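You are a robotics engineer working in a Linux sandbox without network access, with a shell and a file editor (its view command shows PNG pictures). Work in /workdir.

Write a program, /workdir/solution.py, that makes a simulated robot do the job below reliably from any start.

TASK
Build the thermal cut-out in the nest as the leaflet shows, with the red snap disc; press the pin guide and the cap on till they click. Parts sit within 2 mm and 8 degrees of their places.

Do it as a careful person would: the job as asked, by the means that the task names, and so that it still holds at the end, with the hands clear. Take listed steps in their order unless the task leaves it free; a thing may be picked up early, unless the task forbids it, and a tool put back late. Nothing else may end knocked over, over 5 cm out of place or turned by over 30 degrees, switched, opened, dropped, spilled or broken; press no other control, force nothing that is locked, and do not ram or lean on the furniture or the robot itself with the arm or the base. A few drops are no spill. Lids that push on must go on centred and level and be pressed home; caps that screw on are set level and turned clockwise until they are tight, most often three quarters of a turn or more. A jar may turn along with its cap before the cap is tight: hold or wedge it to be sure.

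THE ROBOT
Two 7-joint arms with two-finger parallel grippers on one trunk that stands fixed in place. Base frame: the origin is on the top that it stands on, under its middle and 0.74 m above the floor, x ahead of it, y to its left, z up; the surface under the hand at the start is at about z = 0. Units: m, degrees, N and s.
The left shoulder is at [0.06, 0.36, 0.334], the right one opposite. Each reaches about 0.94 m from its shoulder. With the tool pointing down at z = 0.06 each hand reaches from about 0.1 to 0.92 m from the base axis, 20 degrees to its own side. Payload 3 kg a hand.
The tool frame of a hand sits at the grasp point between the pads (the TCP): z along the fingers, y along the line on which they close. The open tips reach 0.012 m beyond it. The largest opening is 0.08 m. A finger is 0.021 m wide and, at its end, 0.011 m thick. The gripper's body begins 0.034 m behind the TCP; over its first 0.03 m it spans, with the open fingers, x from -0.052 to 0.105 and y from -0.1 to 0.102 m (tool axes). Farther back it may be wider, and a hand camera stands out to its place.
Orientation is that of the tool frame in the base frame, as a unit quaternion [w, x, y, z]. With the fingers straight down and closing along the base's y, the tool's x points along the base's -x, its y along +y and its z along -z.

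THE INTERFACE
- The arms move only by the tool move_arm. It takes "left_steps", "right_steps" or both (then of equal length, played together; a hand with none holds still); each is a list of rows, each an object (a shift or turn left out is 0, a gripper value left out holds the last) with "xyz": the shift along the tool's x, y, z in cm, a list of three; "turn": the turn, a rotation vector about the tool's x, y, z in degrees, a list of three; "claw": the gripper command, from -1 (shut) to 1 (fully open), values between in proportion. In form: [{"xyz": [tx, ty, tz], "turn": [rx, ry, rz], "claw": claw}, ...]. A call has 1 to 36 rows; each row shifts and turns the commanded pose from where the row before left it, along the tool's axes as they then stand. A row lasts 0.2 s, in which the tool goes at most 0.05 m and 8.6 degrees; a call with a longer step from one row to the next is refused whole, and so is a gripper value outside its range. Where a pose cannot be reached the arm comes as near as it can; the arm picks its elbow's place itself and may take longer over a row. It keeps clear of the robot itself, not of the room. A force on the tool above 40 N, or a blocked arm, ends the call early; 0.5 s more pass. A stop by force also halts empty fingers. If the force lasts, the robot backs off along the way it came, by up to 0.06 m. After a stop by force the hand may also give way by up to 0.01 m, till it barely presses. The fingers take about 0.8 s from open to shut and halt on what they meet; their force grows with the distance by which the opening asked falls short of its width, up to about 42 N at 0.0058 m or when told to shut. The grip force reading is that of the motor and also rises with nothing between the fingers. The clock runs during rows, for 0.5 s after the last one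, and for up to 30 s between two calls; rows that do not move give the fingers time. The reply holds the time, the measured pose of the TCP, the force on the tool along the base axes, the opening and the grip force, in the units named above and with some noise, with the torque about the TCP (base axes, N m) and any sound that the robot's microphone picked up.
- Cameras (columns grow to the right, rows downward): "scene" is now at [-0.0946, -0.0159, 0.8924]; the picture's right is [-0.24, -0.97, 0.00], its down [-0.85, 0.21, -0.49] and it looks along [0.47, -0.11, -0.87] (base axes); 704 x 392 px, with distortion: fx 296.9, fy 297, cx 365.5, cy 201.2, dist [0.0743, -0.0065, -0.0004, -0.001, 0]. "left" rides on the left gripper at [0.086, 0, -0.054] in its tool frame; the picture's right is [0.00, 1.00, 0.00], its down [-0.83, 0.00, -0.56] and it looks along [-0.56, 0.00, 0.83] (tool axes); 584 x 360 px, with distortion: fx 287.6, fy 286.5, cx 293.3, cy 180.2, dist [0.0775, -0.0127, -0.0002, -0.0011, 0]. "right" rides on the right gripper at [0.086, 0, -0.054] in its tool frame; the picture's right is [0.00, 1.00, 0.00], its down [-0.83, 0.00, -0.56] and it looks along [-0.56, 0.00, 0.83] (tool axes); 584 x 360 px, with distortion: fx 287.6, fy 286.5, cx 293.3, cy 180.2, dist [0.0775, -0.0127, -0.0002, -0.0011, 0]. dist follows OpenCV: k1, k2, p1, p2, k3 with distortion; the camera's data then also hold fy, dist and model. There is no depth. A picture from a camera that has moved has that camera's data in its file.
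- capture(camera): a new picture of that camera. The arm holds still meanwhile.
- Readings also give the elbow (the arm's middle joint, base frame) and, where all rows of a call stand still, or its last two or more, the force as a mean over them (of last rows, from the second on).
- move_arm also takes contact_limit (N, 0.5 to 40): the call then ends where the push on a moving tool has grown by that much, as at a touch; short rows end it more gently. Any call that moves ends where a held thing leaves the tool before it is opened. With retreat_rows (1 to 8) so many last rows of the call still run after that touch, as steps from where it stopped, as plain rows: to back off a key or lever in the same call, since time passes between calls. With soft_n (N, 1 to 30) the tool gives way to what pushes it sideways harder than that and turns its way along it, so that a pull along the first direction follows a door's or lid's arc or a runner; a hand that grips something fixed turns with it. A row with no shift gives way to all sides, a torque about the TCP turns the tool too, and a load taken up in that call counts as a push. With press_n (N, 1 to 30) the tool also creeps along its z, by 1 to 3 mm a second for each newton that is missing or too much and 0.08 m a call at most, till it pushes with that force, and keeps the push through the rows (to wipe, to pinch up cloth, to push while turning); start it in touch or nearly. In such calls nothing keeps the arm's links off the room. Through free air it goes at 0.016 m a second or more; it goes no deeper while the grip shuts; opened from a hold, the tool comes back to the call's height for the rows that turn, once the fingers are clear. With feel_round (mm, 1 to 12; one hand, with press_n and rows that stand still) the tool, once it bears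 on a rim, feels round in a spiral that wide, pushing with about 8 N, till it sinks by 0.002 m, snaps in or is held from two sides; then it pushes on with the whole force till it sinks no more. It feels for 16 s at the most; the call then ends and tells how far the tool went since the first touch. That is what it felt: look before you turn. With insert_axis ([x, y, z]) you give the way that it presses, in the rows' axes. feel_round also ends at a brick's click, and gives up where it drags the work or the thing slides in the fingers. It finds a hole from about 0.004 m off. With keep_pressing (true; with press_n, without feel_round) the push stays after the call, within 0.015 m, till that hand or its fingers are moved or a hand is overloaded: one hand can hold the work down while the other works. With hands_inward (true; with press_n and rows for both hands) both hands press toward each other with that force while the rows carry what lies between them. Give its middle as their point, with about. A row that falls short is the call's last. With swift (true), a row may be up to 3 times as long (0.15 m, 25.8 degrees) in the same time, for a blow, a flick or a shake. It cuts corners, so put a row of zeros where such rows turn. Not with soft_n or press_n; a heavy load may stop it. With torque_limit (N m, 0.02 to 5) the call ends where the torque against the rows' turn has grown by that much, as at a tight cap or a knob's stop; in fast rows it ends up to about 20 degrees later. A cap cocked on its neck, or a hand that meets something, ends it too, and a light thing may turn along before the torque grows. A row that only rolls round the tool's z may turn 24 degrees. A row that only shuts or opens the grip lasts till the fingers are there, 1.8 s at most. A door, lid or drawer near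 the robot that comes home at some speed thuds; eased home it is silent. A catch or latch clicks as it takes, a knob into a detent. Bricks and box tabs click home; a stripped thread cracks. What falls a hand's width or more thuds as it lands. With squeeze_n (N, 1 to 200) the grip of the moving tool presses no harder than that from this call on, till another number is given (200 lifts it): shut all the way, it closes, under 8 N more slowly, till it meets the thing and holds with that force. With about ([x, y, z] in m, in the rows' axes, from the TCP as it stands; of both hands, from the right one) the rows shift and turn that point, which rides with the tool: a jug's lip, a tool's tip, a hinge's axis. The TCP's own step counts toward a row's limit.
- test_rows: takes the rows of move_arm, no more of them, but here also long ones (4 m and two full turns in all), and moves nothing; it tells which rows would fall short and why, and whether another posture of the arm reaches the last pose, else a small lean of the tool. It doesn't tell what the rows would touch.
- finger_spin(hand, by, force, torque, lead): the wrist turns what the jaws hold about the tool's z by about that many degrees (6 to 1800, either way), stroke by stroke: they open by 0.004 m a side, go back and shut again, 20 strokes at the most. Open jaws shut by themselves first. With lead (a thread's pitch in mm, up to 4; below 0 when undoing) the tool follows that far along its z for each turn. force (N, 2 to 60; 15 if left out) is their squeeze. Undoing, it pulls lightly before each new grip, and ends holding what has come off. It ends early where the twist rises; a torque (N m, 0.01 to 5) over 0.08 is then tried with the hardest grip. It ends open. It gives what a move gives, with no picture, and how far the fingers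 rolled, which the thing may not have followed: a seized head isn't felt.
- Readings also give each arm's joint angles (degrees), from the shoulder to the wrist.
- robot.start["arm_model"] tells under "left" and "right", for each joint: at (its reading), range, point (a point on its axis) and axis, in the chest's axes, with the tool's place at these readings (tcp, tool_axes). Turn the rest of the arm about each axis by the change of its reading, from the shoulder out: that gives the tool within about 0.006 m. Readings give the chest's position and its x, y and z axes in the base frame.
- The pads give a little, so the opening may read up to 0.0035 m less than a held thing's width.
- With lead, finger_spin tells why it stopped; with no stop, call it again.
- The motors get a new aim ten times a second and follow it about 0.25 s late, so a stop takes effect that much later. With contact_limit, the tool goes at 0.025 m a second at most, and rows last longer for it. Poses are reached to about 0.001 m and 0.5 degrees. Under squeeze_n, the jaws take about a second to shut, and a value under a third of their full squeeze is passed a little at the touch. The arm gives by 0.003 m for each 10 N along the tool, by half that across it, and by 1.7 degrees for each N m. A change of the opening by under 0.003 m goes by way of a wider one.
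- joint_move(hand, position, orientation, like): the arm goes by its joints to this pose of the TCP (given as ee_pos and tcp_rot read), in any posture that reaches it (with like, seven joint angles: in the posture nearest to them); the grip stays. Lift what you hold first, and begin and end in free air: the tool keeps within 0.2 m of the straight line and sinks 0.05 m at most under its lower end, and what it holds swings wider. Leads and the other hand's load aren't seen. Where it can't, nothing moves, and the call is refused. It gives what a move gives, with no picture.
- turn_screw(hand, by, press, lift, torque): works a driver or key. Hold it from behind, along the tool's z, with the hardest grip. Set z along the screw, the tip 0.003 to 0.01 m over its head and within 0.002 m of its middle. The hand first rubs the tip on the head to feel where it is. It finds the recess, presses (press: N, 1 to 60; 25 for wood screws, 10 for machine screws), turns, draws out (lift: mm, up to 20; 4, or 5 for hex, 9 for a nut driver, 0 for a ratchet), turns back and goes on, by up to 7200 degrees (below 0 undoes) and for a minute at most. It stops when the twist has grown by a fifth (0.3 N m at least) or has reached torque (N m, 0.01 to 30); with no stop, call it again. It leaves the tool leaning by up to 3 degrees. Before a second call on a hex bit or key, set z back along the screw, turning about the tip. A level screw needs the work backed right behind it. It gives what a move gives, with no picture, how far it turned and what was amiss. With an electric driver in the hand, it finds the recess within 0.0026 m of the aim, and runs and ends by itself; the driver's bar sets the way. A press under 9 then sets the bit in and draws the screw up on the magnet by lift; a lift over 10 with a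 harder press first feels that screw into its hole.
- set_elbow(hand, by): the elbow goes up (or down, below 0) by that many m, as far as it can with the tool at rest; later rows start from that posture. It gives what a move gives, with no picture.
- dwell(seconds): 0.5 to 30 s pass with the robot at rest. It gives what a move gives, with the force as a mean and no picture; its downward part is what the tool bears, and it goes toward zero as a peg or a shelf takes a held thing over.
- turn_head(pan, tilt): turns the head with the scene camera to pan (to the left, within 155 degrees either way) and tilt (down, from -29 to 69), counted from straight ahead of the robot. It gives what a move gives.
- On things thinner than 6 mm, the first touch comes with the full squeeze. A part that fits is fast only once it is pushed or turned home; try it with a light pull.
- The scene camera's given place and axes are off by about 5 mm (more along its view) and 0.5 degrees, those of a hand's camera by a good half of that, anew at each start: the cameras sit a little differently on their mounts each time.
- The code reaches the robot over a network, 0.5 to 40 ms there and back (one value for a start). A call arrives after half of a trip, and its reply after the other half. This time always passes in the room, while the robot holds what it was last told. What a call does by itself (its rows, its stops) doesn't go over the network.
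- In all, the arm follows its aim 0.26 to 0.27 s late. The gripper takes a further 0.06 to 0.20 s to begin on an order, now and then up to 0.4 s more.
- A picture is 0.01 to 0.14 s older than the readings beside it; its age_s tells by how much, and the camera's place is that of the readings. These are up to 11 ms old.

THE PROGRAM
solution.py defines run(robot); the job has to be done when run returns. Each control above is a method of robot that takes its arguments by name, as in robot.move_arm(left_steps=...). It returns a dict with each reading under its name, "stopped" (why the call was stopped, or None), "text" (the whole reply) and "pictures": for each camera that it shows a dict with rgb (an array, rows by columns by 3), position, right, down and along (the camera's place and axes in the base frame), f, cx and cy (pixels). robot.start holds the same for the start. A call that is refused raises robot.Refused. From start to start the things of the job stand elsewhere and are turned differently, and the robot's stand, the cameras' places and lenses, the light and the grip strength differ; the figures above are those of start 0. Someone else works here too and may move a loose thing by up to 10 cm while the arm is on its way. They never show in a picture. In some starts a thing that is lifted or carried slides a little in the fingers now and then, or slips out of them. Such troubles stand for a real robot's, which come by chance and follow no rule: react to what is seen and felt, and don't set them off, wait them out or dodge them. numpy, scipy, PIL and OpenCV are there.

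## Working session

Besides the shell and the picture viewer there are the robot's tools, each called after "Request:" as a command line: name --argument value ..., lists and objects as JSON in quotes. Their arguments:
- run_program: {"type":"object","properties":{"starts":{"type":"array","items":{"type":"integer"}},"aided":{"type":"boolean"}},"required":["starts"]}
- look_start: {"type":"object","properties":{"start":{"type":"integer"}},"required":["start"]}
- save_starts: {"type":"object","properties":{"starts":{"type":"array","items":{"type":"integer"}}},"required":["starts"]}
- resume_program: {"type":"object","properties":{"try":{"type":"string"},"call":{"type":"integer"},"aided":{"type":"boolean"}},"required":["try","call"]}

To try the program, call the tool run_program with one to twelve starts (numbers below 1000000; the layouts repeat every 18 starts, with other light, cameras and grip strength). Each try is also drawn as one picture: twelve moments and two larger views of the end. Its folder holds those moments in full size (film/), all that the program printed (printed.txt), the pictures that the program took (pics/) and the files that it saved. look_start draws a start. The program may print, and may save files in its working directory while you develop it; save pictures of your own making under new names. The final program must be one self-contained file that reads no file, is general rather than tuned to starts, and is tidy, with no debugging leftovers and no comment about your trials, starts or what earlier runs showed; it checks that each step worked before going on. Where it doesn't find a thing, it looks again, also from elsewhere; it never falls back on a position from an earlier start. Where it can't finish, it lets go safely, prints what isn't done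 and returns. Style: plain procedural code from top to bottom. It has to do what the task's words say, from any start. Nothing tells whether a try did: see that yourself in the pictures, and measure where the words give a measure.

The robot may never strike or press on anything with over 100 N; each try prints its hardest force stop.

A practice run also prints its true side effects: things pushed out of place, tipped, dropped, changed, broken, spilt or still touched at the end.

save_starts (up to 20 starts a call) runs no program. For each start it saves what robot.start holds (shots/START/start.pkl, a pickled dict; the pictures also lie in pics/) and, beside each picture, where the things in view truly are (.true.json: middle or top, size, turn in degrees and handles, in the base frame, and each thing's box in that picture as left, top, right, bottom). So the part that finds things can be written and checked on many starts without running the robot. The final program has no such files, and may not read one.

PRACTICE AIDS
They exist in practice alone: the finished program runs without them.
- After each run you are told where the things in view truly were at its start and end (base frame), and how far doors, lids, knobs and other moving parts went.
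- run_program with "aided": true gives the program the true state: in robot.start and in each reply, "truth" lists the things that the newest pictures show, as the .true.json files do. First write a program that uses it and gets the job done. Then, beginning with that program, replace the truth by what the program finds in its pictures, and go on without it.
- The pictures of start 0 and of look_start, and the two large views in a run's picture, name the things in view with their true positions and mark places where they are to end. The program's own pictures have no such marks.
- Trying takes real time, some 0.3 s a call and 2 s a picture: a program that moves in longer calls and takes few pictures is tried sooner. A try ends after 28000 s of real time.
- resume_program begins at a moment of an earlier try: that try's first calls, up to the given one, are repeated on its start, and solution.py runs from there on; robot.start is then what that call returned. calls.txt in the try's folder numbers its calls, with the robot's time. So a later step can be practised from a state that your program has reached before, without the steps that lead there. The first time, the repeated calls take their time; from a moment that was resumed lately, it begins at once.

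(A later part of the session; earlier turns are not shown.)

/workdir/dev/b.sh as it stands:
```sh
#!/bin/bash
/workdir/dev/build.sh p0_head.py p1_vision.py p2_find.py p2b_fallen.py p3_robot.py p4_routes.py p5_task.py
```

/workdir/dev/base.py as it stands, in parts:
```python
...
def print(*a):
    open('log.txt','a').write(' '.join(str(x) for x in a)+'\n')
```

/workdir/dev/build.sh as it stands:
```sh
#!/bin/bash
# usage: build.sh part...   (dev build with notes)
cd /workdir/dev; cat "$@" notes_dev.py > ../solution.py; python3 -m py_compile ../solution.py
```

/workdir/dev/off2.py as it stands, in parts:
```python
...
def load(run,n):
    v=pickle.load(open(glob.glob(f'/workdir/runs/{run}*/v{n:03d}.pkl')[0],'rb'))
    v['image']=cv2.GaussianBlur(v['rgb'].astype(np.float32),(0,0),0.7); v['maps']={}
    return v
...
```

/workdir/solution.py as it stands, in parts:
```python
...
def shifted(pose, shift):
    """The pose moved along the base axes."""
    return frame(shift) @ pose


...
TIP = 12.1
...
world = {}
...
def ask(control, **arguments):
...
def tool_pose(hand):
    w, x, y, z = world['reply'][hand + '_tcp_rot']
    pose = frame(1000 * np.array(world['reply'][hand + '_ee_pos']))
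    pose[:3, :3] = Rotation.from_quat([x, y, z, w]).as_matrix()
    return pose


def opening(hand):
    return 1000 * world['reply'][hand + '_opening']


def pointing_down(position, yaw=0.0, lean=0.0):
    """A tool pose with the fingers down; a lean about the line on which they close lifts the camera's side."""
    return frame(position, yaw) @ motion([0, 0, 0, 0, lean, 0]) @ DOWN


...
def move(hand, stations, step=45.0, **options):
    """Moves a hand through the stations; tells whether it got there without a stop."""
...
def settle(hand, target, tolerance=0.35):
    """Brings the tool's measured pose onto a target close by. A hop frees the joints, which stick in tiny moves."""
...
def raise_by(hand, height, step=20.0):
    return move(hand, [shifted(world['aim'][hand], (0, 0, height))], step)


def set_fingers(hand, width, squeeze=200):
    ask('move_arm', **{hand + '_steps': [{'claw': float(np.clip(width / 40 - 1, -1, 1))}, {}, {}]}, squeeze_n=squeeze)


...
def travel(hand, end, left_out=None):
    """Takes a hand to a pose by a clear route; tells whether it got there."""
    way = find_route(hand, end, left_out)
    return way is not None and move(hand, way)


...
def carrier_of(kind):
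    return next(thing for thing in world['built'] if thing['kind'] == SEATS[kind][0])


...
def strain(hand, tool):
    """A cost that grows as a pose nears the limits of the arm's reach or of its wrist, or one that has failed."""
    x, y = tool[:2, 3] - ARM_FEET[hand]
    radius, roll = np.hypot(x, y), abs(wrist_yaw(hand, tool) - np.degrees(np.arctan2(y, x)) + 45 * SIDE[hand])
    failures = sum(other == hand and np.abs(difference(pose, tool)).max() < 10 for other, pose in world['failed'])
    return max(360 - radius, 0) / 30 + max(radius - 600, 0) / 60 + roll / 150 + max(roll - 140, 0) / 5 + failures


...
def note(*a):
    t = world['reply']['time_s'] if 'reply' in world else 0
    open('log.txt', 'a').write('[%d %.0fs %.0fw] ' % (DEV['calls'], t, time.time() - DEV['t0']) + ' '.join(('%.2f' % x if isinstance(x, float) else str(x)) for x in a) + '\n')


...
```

Request:
run_program --starts '[47,65,50]' --aided true

```text
start 47: the program ran to its end; ended at 540 s after 649 calls; force stops 4, the hardest at 48 N; side effects: none; picture: runs/027_start47/film.png
truly, at the start (base frame, m): ceramic body middle [0.253, 0.257, 0.012], turned -92.0 degrees; terminal block middle [0.23, -0.097, 0.007], turned -17.0 degrees; terminal block middle [0.311, -0.028, 0.007], turned 61.0 degrees; contact bridge middle [0.352, 0.378, 0.007], turned -76.0 degrees; red snap disc middle [0.194, -0.031, 0.004], turned -12.0 degrees; pin guide middle [0.332, 0.192, 0.006], turned -51.0 degrees; sensing cap middle [0.243, -0.189, 0.006], turned 78.0 degrees; leaflet middle [0.584, 0.118, 0.133], turned -90.0 degrees; blue snap disc middle [0.37, 0.07, 0.004], turned 90.0 degrees
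truly, at the end (base frame, m): ceramic body middle [0.25, 0.109, 0.028], turned -90.0 degrees; terminal block middle [0.25, 0.131, 0.029], turned 89.0 degrees; pin guide middle [0.251, 0.109, 0.042], turned 90.0 degrees; sensing cap middle [0.251, 0.109, 0.049], turned 107.0 degrees; cartridge heater middle [0.258, 0.632, 0.03], turned -90.0 degrees
joints [-7.3, -6.0, 67.4, 170.1, 25.8, 13.3, -55.6]
press [30, 15] 66.3 [0.3, 0.3, 0.9] snap, pop the force on the tool passed its limit at 40 N (the readings 22.2
    [('body', 16, 0), ('guide', 34, 0), ('cap', 42, 0)]
gripped 59.3 [0.2, -0.6, 1.5] None  39.3
pulled 63.0 [-0.1, 0.2, 0.5] None  39.3
    [('body', 16, 0), ('guide', 38, 0), ('cap', 46, 0)]
back 60.2 [-0.2, -0.1, 2.2] None  39.3
    [('body', 16, 0), ('guide', 35, 0), ('cap', 43, 0)]
press [16, 3] 66.3 [-0.2, 0.3, 5.6] None the force on the tool passed its limit at 42 N (the readings 21.4
    [('body', 16, 0), ('guide', 34, 0), ('cap', 42, 0)]
gripped 58.3 [-0.6, 0.0, -0.2] None  39.4
pulled 61.4 [0.2, -0.4, -1.4] None  39.4
    [('body', 16, 0), ('guide', 37, 0), ('cap', 45, 0)]
back 58.2 [-1.2, 0.0, 0.2] None the force on the tool changed by as much as was asked; the c 39.4
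    [('body', 16, 0), ('guide', 34, 0), ('cap', 42, 0)]
ram [4.0] 66.2 [0.4, 1.5, 4.7] None the force on the tool passed its limit at 44 N (the readings 21.6
    [('body', 16, 0), ('guide', 34, 0), ('cap', 42, 0)]
gripped 57.8 [0.6, 0.6, 0.9] None  39.5
pulled 61.1 [-0.8, -1.0, 0.7] None  39.5
    [('body', 16, 0), ('guide', 38, 0), ('cap', 46, 0)]
back 58.0 [-0.9, 0.5, 3.5] None  39.5
    [('body', 16, 0), ('guide', 34, 0), ('cap', 42, 0)]
press [16, 3] 66.3 [-1.6, 0.5, 6.7] None the force on the tool passed its limit at 48 N (the readings 21.4
    [('body', 16, 0), ('guide', 34, 0), ('cap', 42, 0)]
gripped 57.5 [-0.2, 0.1, -0.1] None  39.8
pulled 61.2 [0.3, 0.2, -0.8] None  39.8
    [('body', 16, 0), ('guide', 38, 0), ('cap', 46, 0)]
back 58.5 [-0.7, -0.1, 3.1] None the force on the tool changed by as much as was asked; the c 39.8
    [('body', 16, 0), ('guide', 35, 0), ('cap', 43, 0)]
The cut-out is built.

start 65: the program ran to its end; ended at 492 s after 591 calls; force stops 3, the hardest at 52 N; side effects: none; picture: runs/027_start65/film.png
truly, at the start (base frame, m): ceramic body middle [0.253, 0.257, 0.012], turned -92.0 degrees; terminal block middle [0.23, -0.097, 0.007], turned -17.0 degrees; terminal block middle [0.311, -0.028, 0.007], turned 61.0 degrees; contact bridge middle [0.352, 0.378, 0.007], turned -76.0 degrees; red snap disc middle [0.194, -0.031, 0.004], turned -12.0 degrees; pin guide middle [0.332, 0.192, 0.006], turned -51.0 degrees; sensing cap middle [0.243, -0.189, 0.006], turned 78.0 degrees; leaflet middle [0.584, 0.119, 0.133], turned -90.0 degrees; blue snap disc middle [0.37, 0.07, 0.004], turned 90.0 degrees; thumb nut middle [0.39, 0.51, 0.008], turned 90.0 degrees; thumb nut middle [0.33, 0.51, 0.008],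 turned 90.0 degrees; cartridge heater middle [0.258, 0.508, 0.03], turned -90.0 degrees; brass spacer middle [0.39, 0.58, 0.006], turned -90.0 degrees
truly, at the end (base frame, m): ceramic body middle [0.25, 0.11, 0.028], turned -90.0 degrees; terminal block middle [0.25, 0.131, 0.029], turned 90.0 degrees; pin guide middle [0.25, 0.11, 0.04], turned 90.0 degrees; sensing cap middle [0.25, 0.11, 0.048], turned 107.0 degrees; cartridge heater middle [0.258, 0.632, 0.03], turned -90.0 degrees
joints [-0.3, -4.8, 58.7, 170.6, 18.5, 12.4, -49.9]
press [30, 15] 66.2 [0.2, 0.8, 0.5] snap, pop the force on the tool passed its limit at 40 N (the readings 21.7
    [('body', 16, 0), ('guide', 34, 0), ('cap', 42, 0)]
gripped 60.0 [1.0, -0.2, -0.5] None  39.8
pulled 63.6 [-0.5, -0.1, -0.6] None  39.8
    [('body', 16, 0), ('guide', 38, 0), ('cap', 46, 0)]
back 60.8 [0.3, 0.5, 2.4] None the force on the tool changed by as much as was asked; the c 39.8
    [('body', 16, 0), ('guide', 35, 0), ('cap', 43, 0)]
press [16, 3] 66.4 [-1.9, 0.9, 2.5] None the force on the tool passed its limit at 40 N (the readings 21.8
    [('body', 16, 0), ('guide', 34, 0), ('cap', 42, 0)]
gripped 57.3 [-0.1, -1.0, 0.4] None  39.6
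pulled 61.2 [0.2, -0.7, -0.4] None  39.6
    [('body', 16, 0), ('guide', 38, 0), ('cap', 46, 0)]
back 57.3 [-0.2, 0.2, 0.8] None the force on the tool changed by as much as was asked; the c 39.6
    [('body', 16, 0), ('guide', 34, 0), ('cap', 42, 0)]
ram [4.0] 66.1 [0.2, -1.6, 5.3] None the force on the tool passed its limit at 52 N (the readings 21.5
    [('body', 16, 0), ('guide', 34, 0), ('cap', 42, 0)]
gripped 59.1 [-0.8, -0.2, -0.1] None  39.5
pulled 62.2 [0.2, -0.3, -0.6] None  39.5
    [('body', 16, 0), ('guide', 37, 0), ('cap', 45, 0)]
back 58.8 [-0.8, 0.3, 1.8] None the force on the tool changed by as much as was asked; the c 39.5
    [('body', 16, 0), ('guide', 34, 0), ('cap', 42, 0)]
press [16, 3] 65.8 [-3.4, 1.5, 17.9] None  21.2
    [('body', 16, 0), ('guide', 34, 0), ('cap', 42, 0)]
gripped 55.2 [0.8, 0.4, 0.0] None  39.9
pulled 58.8 [-0.2, -0.2, -0.3] None  39.9
    [('body', 16, 0), ('guide', 38, 0), ('cap', 46, 0)]
back 55.7 [-0.8, 0.0, 2.4] None  39.9
    [('body', 16, 0), ('guide', 34, 0), ('cap', 42, 0)]
The cut-out is built.

start 50: the program ran to its end; ended at 873 s after 804 calls; force stops 2, the hardest at 54 N; side effects: none; picture: runs/027_start50/film.png
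truly, at the start (base frame, m): ceramic body middle [0.311, 0.241, 0.012], turned 0.0 degrees; terminal block middle [0.19, -0.021, 0.007], turned 121.0 degrees; terminal block middle [0.13, -0.052, 0.007], turned -15.0 degrees; contact bridge middle [0.339, -0.047, 0.007], turned 7.0 degrees; red snap disc middle [0.43, -0.038, 0.004], turned 82.0 degrees; pin guide middle [0.122, 0.061, 0.006], turned -151.0 degrees; sensing cap middle [0.205, -0.131, 0.006], turned -173.0 degrees; leaflet middle [0.583, 0.122, 0.133], turned -90.0 degrees; thumb nut middle [0.39, 0.46, 0.008], turned 90.0 degrees; thumb nut middle [0.33, 0.46, 0.008], turned 90.0 degrees; brass spacer middle [0.39, 0.53, 0.006], turned -90.0 degrees; dial thermometer middle [0.258, 0.52, 0.041], turned -90.0 degrees; cartridge heater middle [0.258, 0.458, 0.03], turned -90.0 degrees; brass spacer middle [0.33, 0.53, 0.006], turned -90.0 degrees
truly, at the end (base frame, m): ceramic body middle [0.25, 0.059, 0.028], turned -90.0 degrees; terminal block middle [0.25, 0.081, 0.029], turned 90.0 degrees; pin guide middle [0.25, 0.059, 0.042], turned -90.0 degrees; sensing cap middle [0.25, 0.059, 0.049], turned -143.0 degrees; dial thermometer middle [0.258, 0.52, 0.041], turned -90.0 degrees; cartridge heater middle [0.258, 0.458, 0.03], turned -90.0 degrees; thumb nut middle [0.39, 0.46, 0.008], turned 90.0 degrees; thumb nut middle [0.33, 0.46, 0.008], turned 90.0 degrees; brass spacer middle [0.39, 0.53, 0.006], turned -90.0 degrees; brass spacer middle [0.33, 0.53, 0.006], turned -90.0 degrees; ceramic stand-off middle [0.39, 0.595, 0.01], turned -90.0 degrees; ceramic stand-off middle [0.33, 0.595, 0.01], turned -90.0 degrees
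joints [103.7, 2.8, -43.9, 163.6, 8.7, 14.6, -38.4]
press [30, 15] 66.1 [-0.4, 1.7, 7.1] snap, pop the force on the tool passed its limit at 41 N (the readings 21.5
    [('body', 16, 0), ('guide', 34, 0), ('cap', 42, 0)]
gripped 57.5 [0.0, -0.3, 0.8] None  40.0
pulled 61.5 [0.5, 0.0, -0.9] None  40.0
    [('body', 16, 0), ('guide', 38, 0), ('cap', 46, 0)]
back 58.3 [-1.3, -0.2, 3.2] None  40.0
    [('body', 16, 0), ('guide', 34, 0), ('cap', 42, 0)]
press [16, 3] 66.1 [-1.4, 0.5, 14.5] None  21.7
    [('body', 16, 0), ('guide', 34, 0), ('cap', 42, 0)]
gripped 54.7 [-0.5, 0.3, 0.4] None  40.1
pulled 58.1 [-1.3, -0.2, 0.2] None  40.1
    [('body', 16, 0), ('guide', 38, 0), ('cap', 46, 0)]
back 55.5 [-0.1, 0.6, 1.8] None  40.1
    [('body', 16, 0), ('guide', 34, 0), ('cap', 42, 0)]
ram [4.0] 66.3 [0.1, 0.4, 5.9] None the force on the tool passed its limit at 54 N (the readings 21.8
    [('body', 16, 0), ('guide', 34, 0), ('cap', 42, 0)]
gripped 56.3 [-0.3, -0.3, -0.3] None  39.9
pulled 60.8 [0.2, 0.1, -0.6] None  39.9
    [('body', 16, 0), ('guide', 39, 0), ('cap', 47, 0)]
back 57.4 [0.5, -0.5, 1.4] None the force on the tool changed by as much as was asked; the c 39.9
    [('body', 16, 0), ('guide', 35, 0), ('cap', 43, 0)]
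press [16, 3] 66.0 [-2.8, 3.4, 15.8] None  21.9
    [('body', 16, 0), ('guide', 34, 0), ('cap', 42, 0)]
gripped 54.7 [1.0, 0.5, -0.5] None  40.0
pulled 58.1 [0.0, -0.1, 0.0] None  40.0
    [('body', 16, 0), ('guide', 38, 0), ('cap', 46, 0)]
back 56.0 [0.5, -0.3, 1.8] None the force on the tool changed by as much as was asked; the c 40.0
    [('body', 16, 0), ('guide', 35, 0), ('cap', 43, 0)]
The cut-out is built.
```

```bash
cd /workdir
python3 - <<'E'
import json,glob
for s in (43,46,47,49,50,52):
    print(s, json.load(open(sorted(glob.glob(f'/workdir/runs/025_start{s}/pics/*left.json'))[0])).get('f'))
print(65, json.load(open(sorted(glob.glob(f'/workdir/runs/027_start65/pics/*left.json'))[0])))
E
```

```text
43 287.6
46 287.6
47 287.6
49 287.6
50 287.6
52 287.6
65 {'position': [0.4313, 0.2762, 0.349], 'right': [-0.0004, 1.0, 0.0013], 'down': [0.8268, -0.0005, 0.5625], 'along': [0.5624, 0.0013, -0.8268], 'f': 287.6, 'cx': 293.3, 'cy': 180.2, 'fy': 286.5, 'dist': [0.0775, -0.0127, -0.0002, -0.0011, 0], 'model': 'radial', 'age_s': 0.05}
```

```bash
cd /workdir && cat > dev/e11.py <<'E'

def show(tag, hand, home):
    r = world['reply']
    return '%s z%.1f F%.0f %s%s;' % (tag, tool_pose(hand)[2, 3] - home[2, 3], r[hand + '_wrist_force'][2], r.get('heard') or '', ' STOP' * bool(r.get('stopped')))
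def truth(hand):
    r = ask('capture', camera=hand)
    return [(t['name'].split()[-1], round(1000 * t['foot_top_z'][0])) for t in r['truth'] if t['name'] in ('sensing cap', 'pin guide', 'ceramic body')]
def pull(hand, home, lift):
    set_fingers(hand, 50); move(hand, [shifted(home, (0, 0, -8))], 3.0, contact_limit=3)
    set_fingers(hand, 0); ask('dwell', seconds=1)
    raise_by(hand, lift, 1.0); ask('dwell', seconds=1); note('X pulled', lift, show('', hand, home), truth(hand))
    out = ''
    for limit in (3, 4):
        move(hand, [shifted(home, (0, 0, -10))], 1.0, contact_limit=limit); out += show('back', hand, home)
    set_fingers(hand, 50); move(hand, [shifted(home, (0, 0, 15))], 10.0); note('X', out, truth(hand))
def stepwise(hand, home, until):
    set_fingers(hand, 22); settle(hand, shifted(home, (0, 0, 3.5)), 0.6)
    out = ''
    for i in range(40):
        reply = ask('move_arm', **{hand + '_steps': [{'xyz': [0, 0, 0.07]}]})
        out += show('', hand, home)
        if reply['stopped'] or reply[hand + '_wrist_force'][2] > until or 'pop' in str(reply.get('heard')):
            break
    world['aim'][hand] = shifted(world['aim'][hand], (0, 0, -0.7 * (i + 1))) if not reply['stopped'] else tool_pose(hand)
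    move(hand, [shifted(home, (0, 0, 15))], 10.0); note('X steps', out, truth(hand))
_press_home = press_home
def press_home(hand, kind, home):
    if kind != 'cap':
        return _press_home(hand, kind, home)
    variant = int(world['robot'].start['pictures']['scene']['rgb'].sum()) % 3
    note('X variant', variant, hand, world['reply'][hand + '_joint angles'])
    if variant == 0:
        stepwise(hand, home, 16)
    else:
        set_fingers(hand, 22); settle(hand, shifted(home, (0, 0, 5)), 0.6)
        move(hand, [shifted(home, (0, 0, -9))], float(variant), contact_limit=14); out = show('stroke', hand, home)
        move(hand, [shifted(home, (0, 0, 15))], 10.0); note('X', out, truth(hand))
    pull(hand, home, 3)
    stepwise(hand, home, 38)
    pull(hand, home, 3)
    pull(hand, home, 15)
    stepwise(hand, home, 12)
    pull(hand, home, 3)
    return True
E
dev/b.sh; cat dev/e11.py >> solution.py; python3 -m py_compile solution.py
```

```text
(no output)
```

Request:
run_program --starts '[47,65,83,43,46,52]' --aided true

```text
start 47: the program ran to its end; ended at 563 s after 674 calls; force stops 1, the hardest at 43 N; side effects: none; picture: runs/028_start47/film.png
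truly, at the start (base frame, m): ceramic body middle [0.253, 0.257, 0.012], turned -92.0 degrees; terminal block middle [0.23, -0.097, 0.007], turned -17.0 degrees; terminal block middle [0.311, -0.028, 0.007], turned 61.0 degrees; contact bridge middle [0.352, 0.378, 0.007], turned -76.0 degrees; red snap disc middle [0.194, -0.031, 0.004], turned -12.0 degrees; pin guide middle [0.332, 0.192, 0.006], turned -51.0 degrees; sensing cap middle [0.243, -0.189, 0.006], turned 78.0 degrees; leaflet middle [0.584, 0.118, 0.133], turned -90.0 degrees; blue snap disc middle [0.37, 0.07, 0.004], turned 90.0 degrees
truly, at the end (base frame, m): ceramic body middle [0.251, 0.109, 0.028], turned -90.0 degrees; terminal block middle [0.251, 0.131, 0.029], turned 89.0 degrees; pin guide middle [0.251, 0.109, 0.04], turned 90.0 degrees; sensing cap middle [0.251, 0.109, 0.048], turned 107.0 degrees; cartridge heater middle [0.258, 0.632, 0.03], turned -90.0 degrees
The cut-out is built.

start 65: the program ran to its end; ended at 488 s after 595 calls; force stops 0; side effects: none; picture: runs/028_start65/film.png
truly, at the start (base frame, m): ceramic body middle [0.253, 0.257, 0.012], turned -92.0 degrees; terminal block middle [0.23, -0.097, 0.007], turned -17.0 degrees; terminal block middle [0.311, -0.028, 0.007], turned 61.0 degrees; contact bridge middle [0.352, 0.378, 0.007], turned -76.0 degrees; red snap disc middle [0.194, -0.031, 0.004], turned -12.0 degrees; pin guide middle [0.332, 0.192, 0.006], turned -51.0 degrees; sensing cap middle [0.243, -0.189, 0.006], turned 78.0 degrees; leaflet middle [0.584, 0.119, 0.133], turned -90.0 degrees; blue snap disc middle [0.37, 0.07, 0.004], turned 90.0 degrees; thumb nut middle [0.39, 0.51, 0.008], turned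 90.0 degrees; thumb nut middle [0.33, 0.51, 0.008], turned 90.0 degrees; cartridge heater middle [0.258, 0.508, 0.03], turned -90.0 degrees; brass spacer middle [0.39, 0.58, 0.006], turned -90.0 degrees
truly, at the end (base frame, m): ceramic body middle [0.25, 0.11, 0.028], turned -90.0 degrees; terminal block middle [0.25, 0.131, 0.029], turned 90.0 degrees; pin guide middle [0.25, 0.109, 0.04], turned 90.0 degrees; sensing cap middle [0.25, 0.109, 0.048], turned 108.0 degrees
The cut-out is built.

start 83: the program ran to its end; ended at 567 s after 692 calls; force stops 1, the hardest at 45 N; side effects: none; picture: runs/028_start83/film.png
truly, at the start (base frame, m): ceramic body middle [0.253, 0.257, 0.012], turned -92.0 degrees; terminal block middle [0.23, -0.097, 0.007], turned -17.0 degrees; terminal block middle [0.311, -0.028, 0.007], turned 61.0 degrees; contact bridge middle [0.352, 0.378, 0.007], turned -76.0 degrees; red snap disc middle [0.194, -0.031, 0.004], turned -12.0 degrees; pin guide middle [0.332, 0.192, 0.006], turned -51.0 degrees; sensing cap middle [0.243, -0.189, 0.006], turned 78.0 degrees; leaflet middle [0.584, 0.118, 0.133], turned -90.0 degrees; thumb nut middle [0.39, 0.51, 0.008], turned 90.0 degrees; blue snap disc middle [0.37, 0.07, 0.004], turned 90.0 degrees; thumb nut middle [0.33, 0.51, 0.008], turned 90.0 degrees; brass spacer middle [0.39, 0.58, 0.006], turned -90.0 degrees
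truly, at the end (base frame, m): ceramic body middle [0.251, 0.109, 0.028], turned -90.0 degrees; terminal block middle [0.251, 0.131, 0.029], turned 90.0 degrees; pin guide middle [0.251, 0.109, 0.04], turned 90.0 degrees; sensing cap middle [0.251, 0.109, 0.048], turned 108.0 degrees; dial thermometer middle [0.258, 0.57, 0.041], turned -90.0 degrees; cartridge heater middle [0.258, 0.632, 0.03], turned -90.0 degrees; ceramic stand-off middle [0.33, 0.645, 0.01], turned -90.0 degrees; ceramic stand-off middle [0.39, 0.645, 0.01], turned -90.0 degrees
The cut-out is built.

start 43: the program ran to its end; ended at 631 s after 554 calls; force stops 0; side effects: none; picture: runs/028_start43/film.png
truly, at the start (base frame, m): ceramic body middle [0.198, 0.177, 0.012], turned 178.0 degrees; terminal block middle [0.443, 0.142, 0.007], turned 159.0 degrees; terminal block middle [0.465, -0.154, 0.007], turned -118.0 degrees; contact bridge middle [0.407, 0.244, 0.007], turned 29.0 degrees; red snap disc middle [0.203, 0.052, 0.004], turned -29.0 degrees; pin guide middle [0.445, -0.07, 0.006], turned -57.0 degrees; sensing cap middle [0.365, -0.08, 0.006], turned 18.0 degrees; leaflet middle [0.634, -0.025, 0.133], turned -90.0 degrees; thumb nut middle [0.44, 0.46, 0.008], turned 90.0 degrees; thumb nut middle [0.38, 0.46, 0.008], turned 90.0 degrees; blue snap disc middle [0.42, 0.02, 0.004], turned 90.0 degrees; brass spacer middle [0.44, 0.53, 0.006], turned -90.0 degrees; cartridge heater middle [0.308, 0.458, 0.03], turned -90.0 degrees; dial thermometer middle [0.308, 0.52, 0.041], turned -90.0 degrees
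truly, at the end (base frame, m): ceramic body middle [0.299, 0.06, 0.028], turned 90.0 degrees; terminal block middle [0.299, 0.081, 0.029], turned 89.0 degrees; terminal block middle [0.299, 0.038, 0.029], turned -91.0 degrees; contact bridge middle [0.299, 0.06, 0.035], turned 90.0 degrees; red snap disc middle [0.299, 0.06, 0.046], turned -58.0 degrees; pin guide middle [0.299, 0.059, 0.04], turned -90.0 degrees; sensing cap middle [0.299, 0.059, 0.048], turned 48.0 degrees; dial thermometer middle [0.308, 0.52, 0.041], turned -90.0 degrees; cartridge heater middle [0.308, 0.458, 0.03], turned -90.0 degrees; thumb nut middle [0.38, 0.46, 0.008], turned 90.0 degrees; sample switch middle [0.252, 0.454, 0.022], turned -90.0 degrees; thumb nut middle [0.44, 0.46, 0.008], turned 90.0 degrees; sample switch middle [0.252, 0.498, 0.022], turned -90.0 degrees; cartridge heater middle [0.308, 0.582, 0.03], turned -90.0 degrees; brass spacer middle [0.38, 0.53, 0.006], turned -90.0 degrees; brass spacer middle [0.44, 0.53, 0.006], turned -90.0 degrees
The cut-out is built.

start 46: the program ran to its end; ended at 568 s after 549 calls; force stops 1, the hardest at 41 N; side effects: none; picture: runs/028_start46/film.png
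truly, at the start (base frame, m): ceramic body middle [0.302, 0.176, 0.012], turned -90.0 degrees; terminal block middle [0.327, -0.091, 0.007], turned 77.0 degrees; terminal block middle [0.155, -0.127, 0.007], turned 5.0 degrees; contact bridge middle [0.212, -0.317, 0.007], turned 174.0 degrees; red snap disc middle [0.18, -0.016, 0.004], turned -112.0 degrees; pin guide middle [0.186, -0.189, 0.006], turned 3.0 degrees; sensing cap middle [0.333, -0.19, 0.006], turned 105.0 degrees; leaflet middle [0.533, -0.168, 0.133], turned -89.0 degrees; thumb nut middle [0.39, 0.31, 0.008], turned 90.0 degrees; thumb nut middle [0.33, 0.31, 0.008], turned 90.0 degrees; cartridge heater middle [0.258, 0.308, 0.03], turned -90.0 degrees; blue snap disc middle [0.37, -0.13, 0.004], turned 90.0 degrees; brass spacer middle [0.39, 0.38, 0.006], turned -90.0 degrees; dial thermometer middle [0.258, 0.37, 0.041], turned -90.0 degrees; brass spacer middle [0.33, 0.38, 0.006], turned -90.0 degrees; sample switch middle [0.202, 0.304, 0.022], turned -90.0 degrees
truly, at the end (base frame, m): ceramic body middle [0.256, -0.09, 0.03], turned -92.0 degrees; terminal block middle [0.256, -0.068, 0.032], turned 88.0 degrees; pin guide middle [0.254, -0.09, 0.043], turned 88.0 degrees; sensing cap middle [0.252, -0.09, 0.051], turned 162.0 degrees; dial thermometer middle [0.258, 0.37, 0.041], turned -90.0 degrees; cartridge heater middle [0.258, 0.432, 0.03], turned -90.0 degrees; ceramic stand-off middle [0.39, 0.445, 0.01], turned -90.0 degrees; ceramic stand-off middle [0.33, 0.445, 0.01], turned -90.0 degrees; cartridge heater middle [0.258, 0.308, 0.03], turned -90.0 degrees; thumb nut middle [0.39, 0.31, 0.008], turned 90.0 degrees; thumb nut middle [0.33, 0.31, 0.008], turned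 90.0 degrees; sample switch middle [0.202, 0.348, 0.022], turned -90.0 degrees; finger guard middle [0.39, 0.62, 0.036], turned -90.0 degrees; sample switch middle [0.202, 0.304, 0.022], turned -90.0 degrees; leaflet middle [0.573, 0.62, 0.133], turned -90.0 degrees; leaflet middle [0.533, -0.168, 0.133], turned -89.0 degrees
The cut-out is built.

start 52: the program ran to its end; ended at 660 s after 603 calls; force stops 0; side effects: none; picture: runs/028_start52/film.png
truly, at the start (base frame, m): ceramic body middle [0.361, 0.033, 0.012], turned -138.0 degrees; terminal block middle [0.089, 0.108, 0.007], turned 57.0 degrees; terminal block middle [0.312, -0.081, 0.007], turned 38.0 degrees; contact bridge middle [0.196, 0.306, 0.007], turned 142.0 degrees; red snap disc middle [0.335, 0.239, 0.004], turned 180.0 degrees; pin guide middle [0.16, 0.152, 0.006], turned 94.0 degrees; sensing cap middle [0.193, -0.024, 0.006], turned 95.0 degrees; leaflet middle [0.541, 0.157, 0.133], turned -94.0 degrees; blue snap disc middle [0.37, 0.12, 0.004], turned 90.0 degrees; thumb nut middle [0.39, 0.56, 0.008], turned 90.0 degrees; thumb nut middle [0.33, 0.56, 0.008], turned 90.0 degrees; cartridge heater middle [0.258, 0.558, 0.03], turned -90.0 degrees; dial thermometer middle [0.258, 0.62, 0.041], turned -90.0 degrees
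truly, at the end (base frame, m): ceramic body middle [0.25, 0.16, 0.028], turned -90.0 degrees; terminal block middle [0.25, 0.138, 0.029], turned -90.0 degrees; pin guide middle [0.25, 0.16, 0.04], turned 90.0 degrees; sensing cap middle [0.25, 0.16, 0.048], turned 95.0 degrees; leaflet middle [0.541, 0.157, 0.133], turned -94.0 degrees
The cut-out is built.
```

```bash
cd /workdir; for d in runs/028*; do echo == $d; grep " X " $d/log.txt | cut -d']' -f2- | cut -c1-600; done
```

```text
== runs/028_start43
 X variant 2 right [32.8, 18.4, 24.9, 139.7, -19.4, 24.6, -30.5]
 X stroke z0.5 F2 snap STOP; [('body', 16), ('guide', 34), ('cap', 42)]
 X pulled 3  z-6.9 F-2 ; [('body', 18), ('guide', 36), ('cap', 44)]
 X back z-8.9 F-1  STOP;back z-8.9 F1  STOP; [('body', 16), ('guide', 34), ('cap', 42)]
 X steps  z2.8 F1 ; z1.8 F0 ; z1.8 F0 ; z0.8 F0 ; z0.6 F2 ; z0.6 F2 ; z0.6 F3 ; z0.5 F6 ; z0.5 F8 ; z0.5 F9 ; z0.4 F12 ; z0.5 F13 ; z0.5 F15 ; z0.4 F19 ; z0.3 F19 pop; [('body', 16), ('guide', 34), ('cap', 42)]
 X pulled 3  z-4.5 F-0 ; [('body', 16), ('guide', 37), ('cap', 45)]
 X back z-8.0 F0  STOP;back z-8.0 F0  STOP; [('body', 16), ('guide', 34), ('cap', 42)]
 X pulled 15  z6.5 F-0 ; [('body', 16), ('guide', 49), ('cap', 57)]
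 X back z-7.6 F1  STOP;back z-8.8 F0  STOP; [('body', 16), ('guide', 34), ('cap', 42)]
 X steps  z2.7 F-0 ; z1.7 F-1 ; z0.8 F0 ; z0.8 F0 ; z0.6 F3 ; z0.6 F2 ; z0.5 F7 ; z0.6 F4 ; z0.5 F8 ; z0.4 F10 ; z0.4 F13 ; [('body', 16), ('guide', 34), ('cap', 42)]
 X pulled 3  z-6.5 F-1 ; [('body', 16), ('guide', 36), ('cap', 44)]
 X back z-8.4 F-1  STOP;back z-8.8 F2 ; [('body', 16), ('guide', 34), ('cap', 42)]
== runs/028_start46
 X variant 1 left [51.8, 17.2, 13.8, 139.4, -9.6, 23.9, -45.7]
 X stroke z0.5 F0 snap STOP; [('body', 16), ('guide', 34), ('cap', 42)]
 X pulled 3  z-6.6 F-2 ; [('body', 18), ('guide', 36), ('cap', 44)]
 X back z-8.9 F0  STOP;back z-8.9 F0  STOP; [('body', 16), ('guide', 34), ('cap', 42)]
 X steps  z2.1 F-1 ; z1.1 F0 ; z1.0 F1 ; z0.7 F1 ; z0.7 F0 ; z0.6 F5 ; z0.6 F8 ; z0.6 F7 ; z0.6 F9 ; z0.6 F8 ; z0.5 F10 ; z0.5 F12 ; z0.5 F12 ; z0.5 F14 ; z0.4 F17 ; z0.4 F20 ; z0.3 F21 ; z0.3 F23 ; z0.2 F24 ; z0.2 F28 ; z0.2 F30 ; z0.1 F32 ; z0.1 F36 ; z0.1 F35 ; z0.6 F2  STOP; [('body', 16), ('guide', 34), ('cap', 42)]
 X pulled 3  z-6.6 F-1 ; [('body', 18), ('guide', 37), ('cap', 45)]
 X back z-9.1 F-0  STOP;back z-9.1 F0 ; [('body', 16), ('guide', 34), ('cap', 42)]
 X pulled 15  z6.2 F-2 ; [('body', 30), ('guide', 48), ('cap', 56)]
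 X back z-2.8 F0  STOP;back z-2.8 F-1  STOP; [('body', 16), ('guide', 34), ('cap', 41)]
 X steps  z4.5 F14 ; [('body', 16), ('guide', 34), ('cap', 41)]
 X pulled 3  z-4.8 F-2 ; [('body', 18), ('guide', 35), ('cap', 43)]
 X back z-6.3 F-1  STOP;back z-6.4 F-0  STOP; [('body', 16), ('guide', 34), ('cap', 41)]
== runs/028_start47
 X variant 1 left [1.0, -5.0, 57.4, 170.5, 18.2, 13.2, -49.5]
 X stroke z0.6 F2 snap STOP; [('body', 16), ('guide', 34), ('cap', 42)]
 X pulled 3  z-4.6 F-2 ; [('body', 19), ('guide', 37), ('cap', 45)]
 X back z-7.6 F2 pop STOP;back z-8.1 F0  STOP; [('body', 16), ('guide', 34), ('cap', 42)]
 X steps  z2.5 F0 ; z1.3 F0 ; z1.4 F-0 ; z0.6 F1 ; z0.6 F2 ; z0.4 F5 ; z0.3 F11 ; z0.2 F15 ; z0.2 F16 ; z0.2 F22 ; z0.2 F27 ; z0.2 F26 ; z0.1 F32 ; z0.1 F30 ; z0.0 F36 ; z-0.1 F36 ; z0.4 F4  STOP; [('body', 16), ('guide', 34), ('cap', 42)]
 X pulled 3  z-5.7 F-0 ; [('body', 16), ('guide', 37), ('cap', 45)]
 X back z-9.0 F1  STOP;back z-9.0 F-0  STOP; [('body', 16), ('guide', 34), ('cap', 42)]
 X pulled 15  z6.0 F-0 ; [('body', 16), ('guide', 49), ('cap', 57)]
 X back z-7.3 F1  STOP;back z-8.5 F0  STOP; [('body', 16), ('guide', 34), ('cap', 42)]
 X steps  z3.1 F-0 ; z2.4 F0 ; z1.3 F1 ; z0.4 F0 ; z0.4 F1 ; z0.3 F6 ; z0.2 F11 ; z0.1 F18 ; [('body', 16), ('guide', 34), ('cap', 42)]
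 X pulled 3  z-5.1 F-0 ; [('body', 16), ('guide', 37), ('cap', 45)]
 X back z-7.3 F0  STOP;back z-8.5 F0  STOP; [('body', 16), ('guide', 34), ('cap', 42)]
== runs/028_start52
 X variant 1 right [26.4, 33.1, 42.1, 124.1, -38.4, 36.5, -23.5]
 X stroke z0.7 F1 snap STOP; [('body', 16), ('guide', 34), ('cap', 42)]
 X pulled 3  z-6.9 F-2 ; [('body', 17), ('guide', 35), ('cap', 44)]
 X back z-8.3 F0  STOP;back z-8.8 F-1  STOP; [('body', 16), ('guide', 34), ('cap', 42)]
 X steps  z2.2 F-0 ; z0.8 F1 ; z0.9 F1 ; z0.6 F2 ; z0.6 F3 ; z0.6 F4 ; z0.6 F5 ; z0.5 F9 ; z0.5 F10 ; z0.5 F10 ; z0.4 F11 ; z0.4 F12 ; z0.4 F15 ; z0.4 F18 ; z0.4 F19 ; z0.4 F20 ; z0.4 F22 ; z0.2 F26 pop; [('body', 16), ('guide', 34), ('cap', 42)]
 X pulled 3  z-5.5 F-1 ; [('body', 16), ('guide', 37), ('cap', 45)]
 X back z-7.6 F2  STOP;back z-8.9 F1  STOP; [('body', 16), ('guide', 34), ('cap', 42)]
 X pulled 15  z7.4 F-0 ; [('body', 16), ('guide', 50), ('cap', 58)]
 X back z-7.2 F1  STOP;back z-8.3 F0  STOP; [('body', 16), ('guide', 34), ('cap', 42)]
 X steps  z2.0 F-0 ; z2.1 F-1 ; z2.1 F-0 ; z1.3 F-0 ; z1.4 F-0 ; z0.5 F1 ; z0.5 F2 ; z0.5 F2 ; z0.4 F5 ; z0.4 F7 ; z0.4 F7 ; z0.3 F11 ; z0.3 F13 ; [('body', 16), ('guide', 34), ('cap', 42)]
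 X pulled 3  z-5.0 F0 ; [('body', 16), ('guide', 36), ('cap', 44)]
 X back z-7.1 F-0  STOP;back z-7.3 F-0  STOP; [('body', 16), ('guide', 34), ('cap', 42)]
== runs/028_start65
 X variant 1 left [-14.2, -7.4, 75.9, 169.5, 30.8, 14.3, -58.0]
 X stroke z0.7 F0 snap STOP; [('body', 16), ('guide', 34), ('cap', 42)]
 X pulled 3  z-5.7 F-2 ; [('body', 18), ('guide', 36), ('cap', 44)]
 X back z-8.0 F1  STOP;back z-8.0 F0  STOP; [('body', 16), ('guide', 34), ('cap', 42)]
 X steps  z2.5 F-0 ; z1.6 F1 ; z1.6 F-0 ; z0.5 F1 ; z0.5 F1 ; z0.3 F10 ; z0.1 F23 ; z0.1 F23 ; z0.1 F34 pop; [('body', 16), ('guide', 34), ('cap', 42)]
 X pulled 3  z-5.8 F-1 ; [('body', 16), ('guide', 36), ('cap', 44)]
 X back z-8.0 F-0  STOP;back z-8.0 F2  STOP; [('body', 16), ('guide', 34), ('cap', 42)]
 X pulled 15  z6.9 F-1 ; [('body', 16), ('guide', 49), ('cap', 57)]
 X back z-6.7 F1  STOP;back z-8.2 F1  STOP; [('body', 16), ('guide', 34), ('cap', 42)]
 X steps  z2.6 F-0 ; z2.6 F-0 ; z1.5 F-0 ; z0.7 F-1 ; z0.6 F0 ; z0.5 F4 ; z0.4 F8 ; z0.4 F8 ; z0.3 F14 ; [('body', 16), ('guide', 34), ('cap', 42)]
 X pulled 3  z-5.5 F-1 ; [('body', 16), ('guide', 36), ('cap', 44)]
 X back z-7.7 F1  STOP;back z-7.7 F0  STOP; [('body', 16), ('guide', 34), ('cap', 42)]
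== runs/028_start83
 X variant 2 left [2.1, -4.2, 55.6, 170.6, 16.3, 12.2, -48.0]
 X stroke z0.7 F-1 snap STOP; [('body', 16), ('guide', 34), ('cap', 42)]
 X pulled 3  z-5.2 F-1 ; [('body', 19), ('guide', 37), ('cap', 45)]
 X back z-8.6 F0  STOP;back z-8.7 F1  STOP; [('body', 16), ('guide', 34), ('cap', 42)]
 X steps  z2.6 F0 ; z2.6 F0 ; z1.6 F0 ; z0.6 F1 ; z0.5 F7 ; z0.4 F14 ; z0.4 F15 ; z0.3 F20 ; z0.3 F21 ; z0.2 F29 ; z0.2 F28 ; z0.1 F35 ; z0.4 F4  STOP; [('body', 16), ('guide', 34), ('cap', 42)]
 X pulled 3  z-5.7 F-2 ; [('body', 19), ('guide', 37), ('cap', 45)]
 X back z-8.9 F0  STOP;back z-9.0 F1  STOP; [('body', 16), ('guide', 34), ('cap', 42)]
 X pulled 15  z7.0 F-1 ; [('body', 31), ('guide', 49), ('cap', 57)]
 X back z-7.6 F-3  STOP;back z-7.8 F-1  STOP; [('body', 16), ('guide', 34), ('cap', 42)]
 X steps  z3.2 F0 ; z2.4 F-0 ; z1.2 F-0 ; z1.2 F-0 ; z0.7 F4 ; z0.6 F8 ; z0.4 F17 ; [('body', 16), ('guide', 34), ('cap', 42)]
 X pulled 3  z-5.1 F-1 ; [('body', 19), ('guide', 37), ('cap', 45)]
 X back z-7.7 F-1  STOP;back z-7.8 F1  STOP; [('body', 16), ('guide', 34), ('cap', 42)]
```

```bash
cd /workdir
python3 - <<'E'
s=open('/workdir/dev/e11.py').read()
s=s[:s.index('_press_home = press_home')]+'''
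def heard():
    return str(world['reply'].get('heard'))
_press_home = press_home
def press_home(hand, kind, home):
    if kind != 'cap':
        return _press_home(hand, kind, home)
    note('X', hand, world['reply'][hand + '_joint angles'])
    set_fingers(hand, 22)
    out = ''
    for limit in (5, 7, 9, 11, 14):
        settle(hand, shifted(home, (0, 0, 5)), 0.6)
        move(hand, [shifted(home, (0, 0, -9))], 1.0, contact_limit=limit); out += show('stroke %d' % limit, hand, home)
        if 'snap' in heard():
            break
    move(hand, [shifted(home, (0, 0, 15))], 10.0); note('X', out, truth(hand))
    out = ''
    for _ in range(4):
        ask('move_arm', **{hand + '_steps': [{}] * 12}, press_n=30); out += show('hard', hand, home)
        world['aim'][hand] = tool_pose(hand)
        popped = 'pop' in heard()
        move(hand, [shifted(home, (0, 0, 15))], 10.0)
        if popped:
            break
    note('X', out, truth(hand))
    guide = carrier_of('cap')['pose']
    set_fingers(hand, 54)
    grips = sorted((guide @ pointing_down((0, 0, 4 + TIP), turn) for turn in (90, 270)), key=lambda g: strain(hand, g))
    grip = grips[0]
    note('X travel', travel(hand, shifted(grip, (0, 0, 25))))
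    settle(hand, shifted(grip, (0, 0, 12)), 0.6)
    move(hand, [grip], 3.0, contact_limit=3); set_fingers(hand, 0)
    out = show('gripped %.1f' % opening(hand), hand, grip)
    for lift in (0, 4, 40):
        raise_by(hand, lift, 2.0); out += show('lift', hand, grip)
        if lift:
            out += str(truth(hand))
        snapped = False
        for limit in (3, 6, 10):
            move(hand, [shifted(grip, (0, 0, -6))], 1.0, contact_limit=limit); out += show('push %d' % limit, hand, grip)
            if 'snap' in heard():
                snapped = True
                break
        if snapped:
            break
    note('X', out)
    raise_by(hand, 3, 1.0); note('X pulled', truth(hand))
    move(hand, [shifted(grip, (0, 0, -2))], 1.0, contact_limit=2)
    set_fingers(hand, 54); raise_by(hand, 30)
    return True
'''
open('/workdir/dev/e11.py','w').write(s)
E
dev/b.sh; cat dev/e11.py >> solution.py; python3 -m py_compile solution.py
```

```text
(no output)
```

Request:
run_program --starts '[47,65,43,46,52]' --aided true

```text
start 47: the program ran to its end; ended at 502 s after 615 calls; force stops 1, the hardest at 40 N; side effects: none; picture: runs/029_start47/film.png
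truly, at the start (base frame, m): ceramic body middle [0.253, 0.257, 0.012], turned -92.0 degrees; terminal block middle [0.23, -0.097, 0.007], turned -17.0 degrees; terminal block middle [0.311, -0.028, 0.007], turned 61.0 degrees; contact bridge middle [0.352, 0.378, 0.007], turned -76.0 degrees; red snap disc middle [0.194, -0.031, 0.004], turned -12.0 degrees; pin guide middle [0.332, 0.192, 0.006], turned -51.0 degrees; sensing cap middle [0.243, -0.189, 0.006], turned 78.0 degrees; leaflet middle [0.584, 0.118, 0.133], turned -90.0 degrees; blue snap disc middle [0.37, 0.07, 0.004], turned 90.0 degrees
truly, at the end (base frame, m): ceramic body middle [0.25, 0.11, 0.028], turned -89.0 degrees; terminal block middle [0.25, 0.089, 0.029], turned -89.0 degrees; terminal block middle [0.25, 0.132, 0.029], turned 91.0 degrees; pin guide middle [0.25, 0.11, 0.04], turned 91.0 degrees; sensing cap middle [0.25, 0.11, 0.05], turned 107.0 degrees; thumb nut middle [0.39, 0.51, 0.008], turned 90.0 degrees; brass spacer middle [0.39, 0.58, 0.006], turned -90.0 degrees; cartridge heater middle [0.258, 0.632, 0.03], turned -90.0 degrees; ceramic stand-off middle [0.33, 0.645, 0.01], turned -90.0 degrees; ceramic stand-off middle [0.39, 0.645, 0.01], turned -90.0 degrees
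The cut-out is built.

start 65: the program ran to its end; ended at 501 s after 605 calls; force stops 0; side effects: none; picture: runs/029_start65/film.png
truly, at the start (base frame, m): ceramic body middle [0.253, 0.257, 0.012], turned -92.0 degrees; terminal block middle [0.23, -0.097, 0.007], turned -17.0 degrees; terminal block middle [0.311, -0.028, 0.007], turned 61.0 degrees; contact bridge middle [0.352, 0.378, 0.007], turned -76.0 degrees; red snap disc middle [0.194, -0.031, 0.004], turned -12.0 degrees; pin guide middle [0.332, 0.192, 0.006], turned -51.0 degrees; sensing cap middle [0.243, -0.189, 0.006], turned 78.0 degrees; leaflet middle [0.584, 0.119, 0.133], turned -90.0 degrees; blue snap disc middle [0.37, 0.07, 0.004], turned 90.0 degrees; thumb nut middle [0.39, 0.51, 0.008], turned 90.0 degrees; thumb nut middle [0.33, 0.51, 0.008], turned 90.0 degrees; cartridge heater middle [0.258, 0.508, 0.03], turned -90.0 degrees; brass spacer middle [0.39, 0.58, 0.006], turned -90.0 degrees
truly, at the end (base frame, m): ceramic body middle [0.251, 0.11, 0.028], turned -90.0 degrees; pin guide middle [0.251, 0.11, 0.04], turned 90.0 degrees; sensing cap middle [0.251, 0.11, 0.05], turned 109.0 degrees; thumb nut middle [0.33, 0.51, 0.008], turned 90.0 degrees; thumb nut middle [0.39, 0.51, 0.008], turned 90.0 degrees
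The cut-out is built.

start 43: the program ran to its end; ended at 661 s after 582 calls; force stops 0; side effects: none; picture: runs/029_start43/film.png
truly, at the start (base frame, m): ceramic body middle [0.198, 0.177, 0.012], turned 178.0 degrees; terminal block middle [0.443, 0.142, 0.007], turned 159.0 degrees; terminal block middle [0.465, -0.154, 0.007], turned -118.0 degrees; contact bridge middle [0.407, 0.244, 0.007], turned 29.0 degrees; red snap disc middle [0.203, 0.052, 0.004], turned -29.0 degrees; pin guide middle [0.445, -0.07, 0.006], turned -57.0 degrees; sensing cap middle [0.365, -0.08, 0.006], turned 18.0 degrees; leaflet middle [0.634, -0.025, 0.133], turned -90.0 degrees; thumb nut middle [0.44, 0.46, 0.008], turned 90.0 degrees; thumb nut middle [0.38, 0.46, 0.008], turned 90.0 degrees; blue snap disc middle [0.42, 0.02, 0.004], turned 90.0 degrees; brass spacer middle [0.44, 0.53, 0.006], turned -90.0 degrees; cartridge heater middle [0.308, 0.458, 0.03], turned -90.0 degrees; dial thermometer middle [0.308, 0.52, 0.041], turned -90.0 degrees
truly, at the end (base frame, m): ceramic body middle [0.3, 0.06, 0.028], turned 90.0 degrees; terminal block middle [0.3, 0.039, 0.029], turned -90.0 degrees; terminal block middle [0.3, 0.081, 0.029], turned 90.0 degrees; contact bridge middle [0.3, 0.06, 0.035], turned 90.0 degrees; red snap disc middle [0.3, 0.06, 0.046], turned -59.0 degrees; pin guide middle [0.3, 0.06, 0.04], turned 90.0 degrees; sensing cap middle [0.3, 0.06, 0.05], turned 52.0 degrees; dial thermometer middle [0.308, 0.52, 0.041], turned -90.0 degrees; cartridge heater middle [0.308, 0.458, 0.03], turned -90.0 degrees; thumb nut middle [0.38, 0.46, 0.008], turned 90.0 degrees; sample switch middle [0.252, 0.454, 0.022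], turned -90.0 degrees; thumb nut middle [0.44, 0.46, 0.008], turned 90.0 degrees; sample switch middle [0.252, 0.498, 0.022], turned -90.0 degrees; brass spacer middle [0.38, 0.53, 0.006], turned -90.0 degrees; brass spacer middle [0.44, 0.53, 0.006], turned -90.0 degrees; ceramic stand-off middle [0.38, 0.595, 0.01], turned -90.0 degrees
The cut-out is built.

start 46: the program ran to its end; ended at 530 s after 483 calls; force stops 0; side effects: none; picture: runs/029_start46/film.png
truly, at the start (base frame, m): ceramic body middle [0.302, 0.176, 0.012], turned -90.0 degrees; terminal block middle [0.327, -0.091, 0.007], turned 77.0 degrees; terminal block middle [0.155, -0.127, 0.007], turned 5.0 degrees; contact bridge middle [0.212, -0.317, 0.007], turned 174.0 degrees; red snap disc middle [0.18, -0.016, 0.004], turned -112.0 degrees; pin guide middle [0.186, -0.189, 0.006], turned 3.0 degrees; sensing cap middle [0.333, -0.19, 0.006], turned 105.0 degrees; leaflet middle [0.533, -0.168, 0.133], turned -89.0 degrees; thumb nut middle [0.39, 0.31, 0.008], turned 90.0 degrees; thumb nut middle [0.33, 0.31, 0.008], turned 90.0 degrees; cartridge heater middle [0.258, 0.308, 0.03], turned -90.0 degrees; blue snap disc middle [0.37, -0.13, 0.004], turned 90.0 degrees; brass spacer middle [0.39, 0.38, 0.006], turned -90.0 degrees; dial thermometer middle [0.258, 0.37, 0.041], turned -90.0 degrees; brass spacer middle [0.33, 0.38, 0.006], turned -90.0 degrees; sample switch middle [0.202, 0.304, 0.022], turned -90.0 degrees
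truly, at the end (base frame, m): ceramic body middle [0.25, -0.092, 0.03], turned -89.0 degrees; terminal block middle [0.25, -0.07, 0.03], turned 91.0 degrees; terminal block middle [0.25, -0.114, 0.033], turned -89.0 degrees; pin guide middle [0.25, -0.091, 0.043], turned 91.0 degrees; sensing cap middle [0.25, -0.091, 0.052], turned 75.0 degrees; dial thermometer middle [0.258, 0.37, 0.041], turned -90.0 degrees; ceramic stand-off middle [0.39, 0.445, 0.01], turned -90.0 degrees; ceramic stand-off middle [0.33, 0.445, 0.01], turned -90.0 degrees; cartridge heater middle [0.258, 0.308, 0.03], turned -90.0 degrees; thumb nut middle [0.39, 0.31, 0.008], turned 90.0 degrees; thumb nut middle [0.33, 0.31, 0.008], turned 90.0 degrees; sample switch middle [0.202, 0.348, 0.022], turned -90.0 degrees; finger guard middle [0.39, 0.62, 0.036], turned -90.0 degrees; sample switch middle [0.202, 0.304, 0.022], turned -90.0 degrees; leaflet middle [0.573, 0.62, 0.133], turned -90.0 degrees; leaflet middle [0.533, -0.168, 0.133], turned -89.0 degrees
The cut-out is built.

start 52: the program ran to its end; ended at 678 s after 612 calls; force stops 0; side effects: none; picture: runs/029_start52/film.png
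truly, at the start (base frame, m): ceramic body middle [0.361, 0.033, 0.012], turned -138.0 degrees; terminal block middle [0.089, 0.108, 0.007], turned 57.0 degrees; terminal block middle [0.312, -0.081, 0.007], turned 38.0 degrees; contact bridge middle [0.196, 0.306, 0.007], turned 142.0 degrees; red snap disc middle [0.335, 0.239, 0.004], turned 180.0 degrees; pin guide middle [0.16, 0.152, 0.006], turned 94.0 degrees; sensing cap middle [0.193, -0.024, 0.006], turned 95.0 degrees; leaflet middle [0.541, 0.157, 0.133], turned -94.0 degrees; blue snap disc middle [0.37, 0.12, 0.004], turned 90.0 degrees; thumb nut middle [0.39, 0.56, 0.008], turned 90.0 degrees; thumb nut middle [0.33, 0.56, 0.008], turned 90.0 degrees; cartridge heater middle [0.258, 0.558, 0.03], turned -90.0 degrees; dial thermometer middle [0.258, 0.62, 0.041], turned -90.0 degrees
truly, at the end (base frame, m): ceramic body middle [0.25, 0.16, 0.028], turned -90.0 degrees; terminal block middle [0.25, 0.182, 0.029], turned 90.0 degrees; terminal block middle [0.25, 0.138, 0.029], turned -90.0 degrees; contact bridge middle [0.25, 0.16, 0.035], turned 90.0 degrees; red snap disc middle [0.25, 0.16, 0.046], turned -150.0 degrees; pin guide middle [0.25, 0.16, 0.04], turned 90.0 degrees; sensing cap middle [0.251, 0.16, 0.05], turned 95.0 degrees; leaflet middle [0.541, 0.157, 0.133], turned -94.0 degrees
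The cut-out is built.
```

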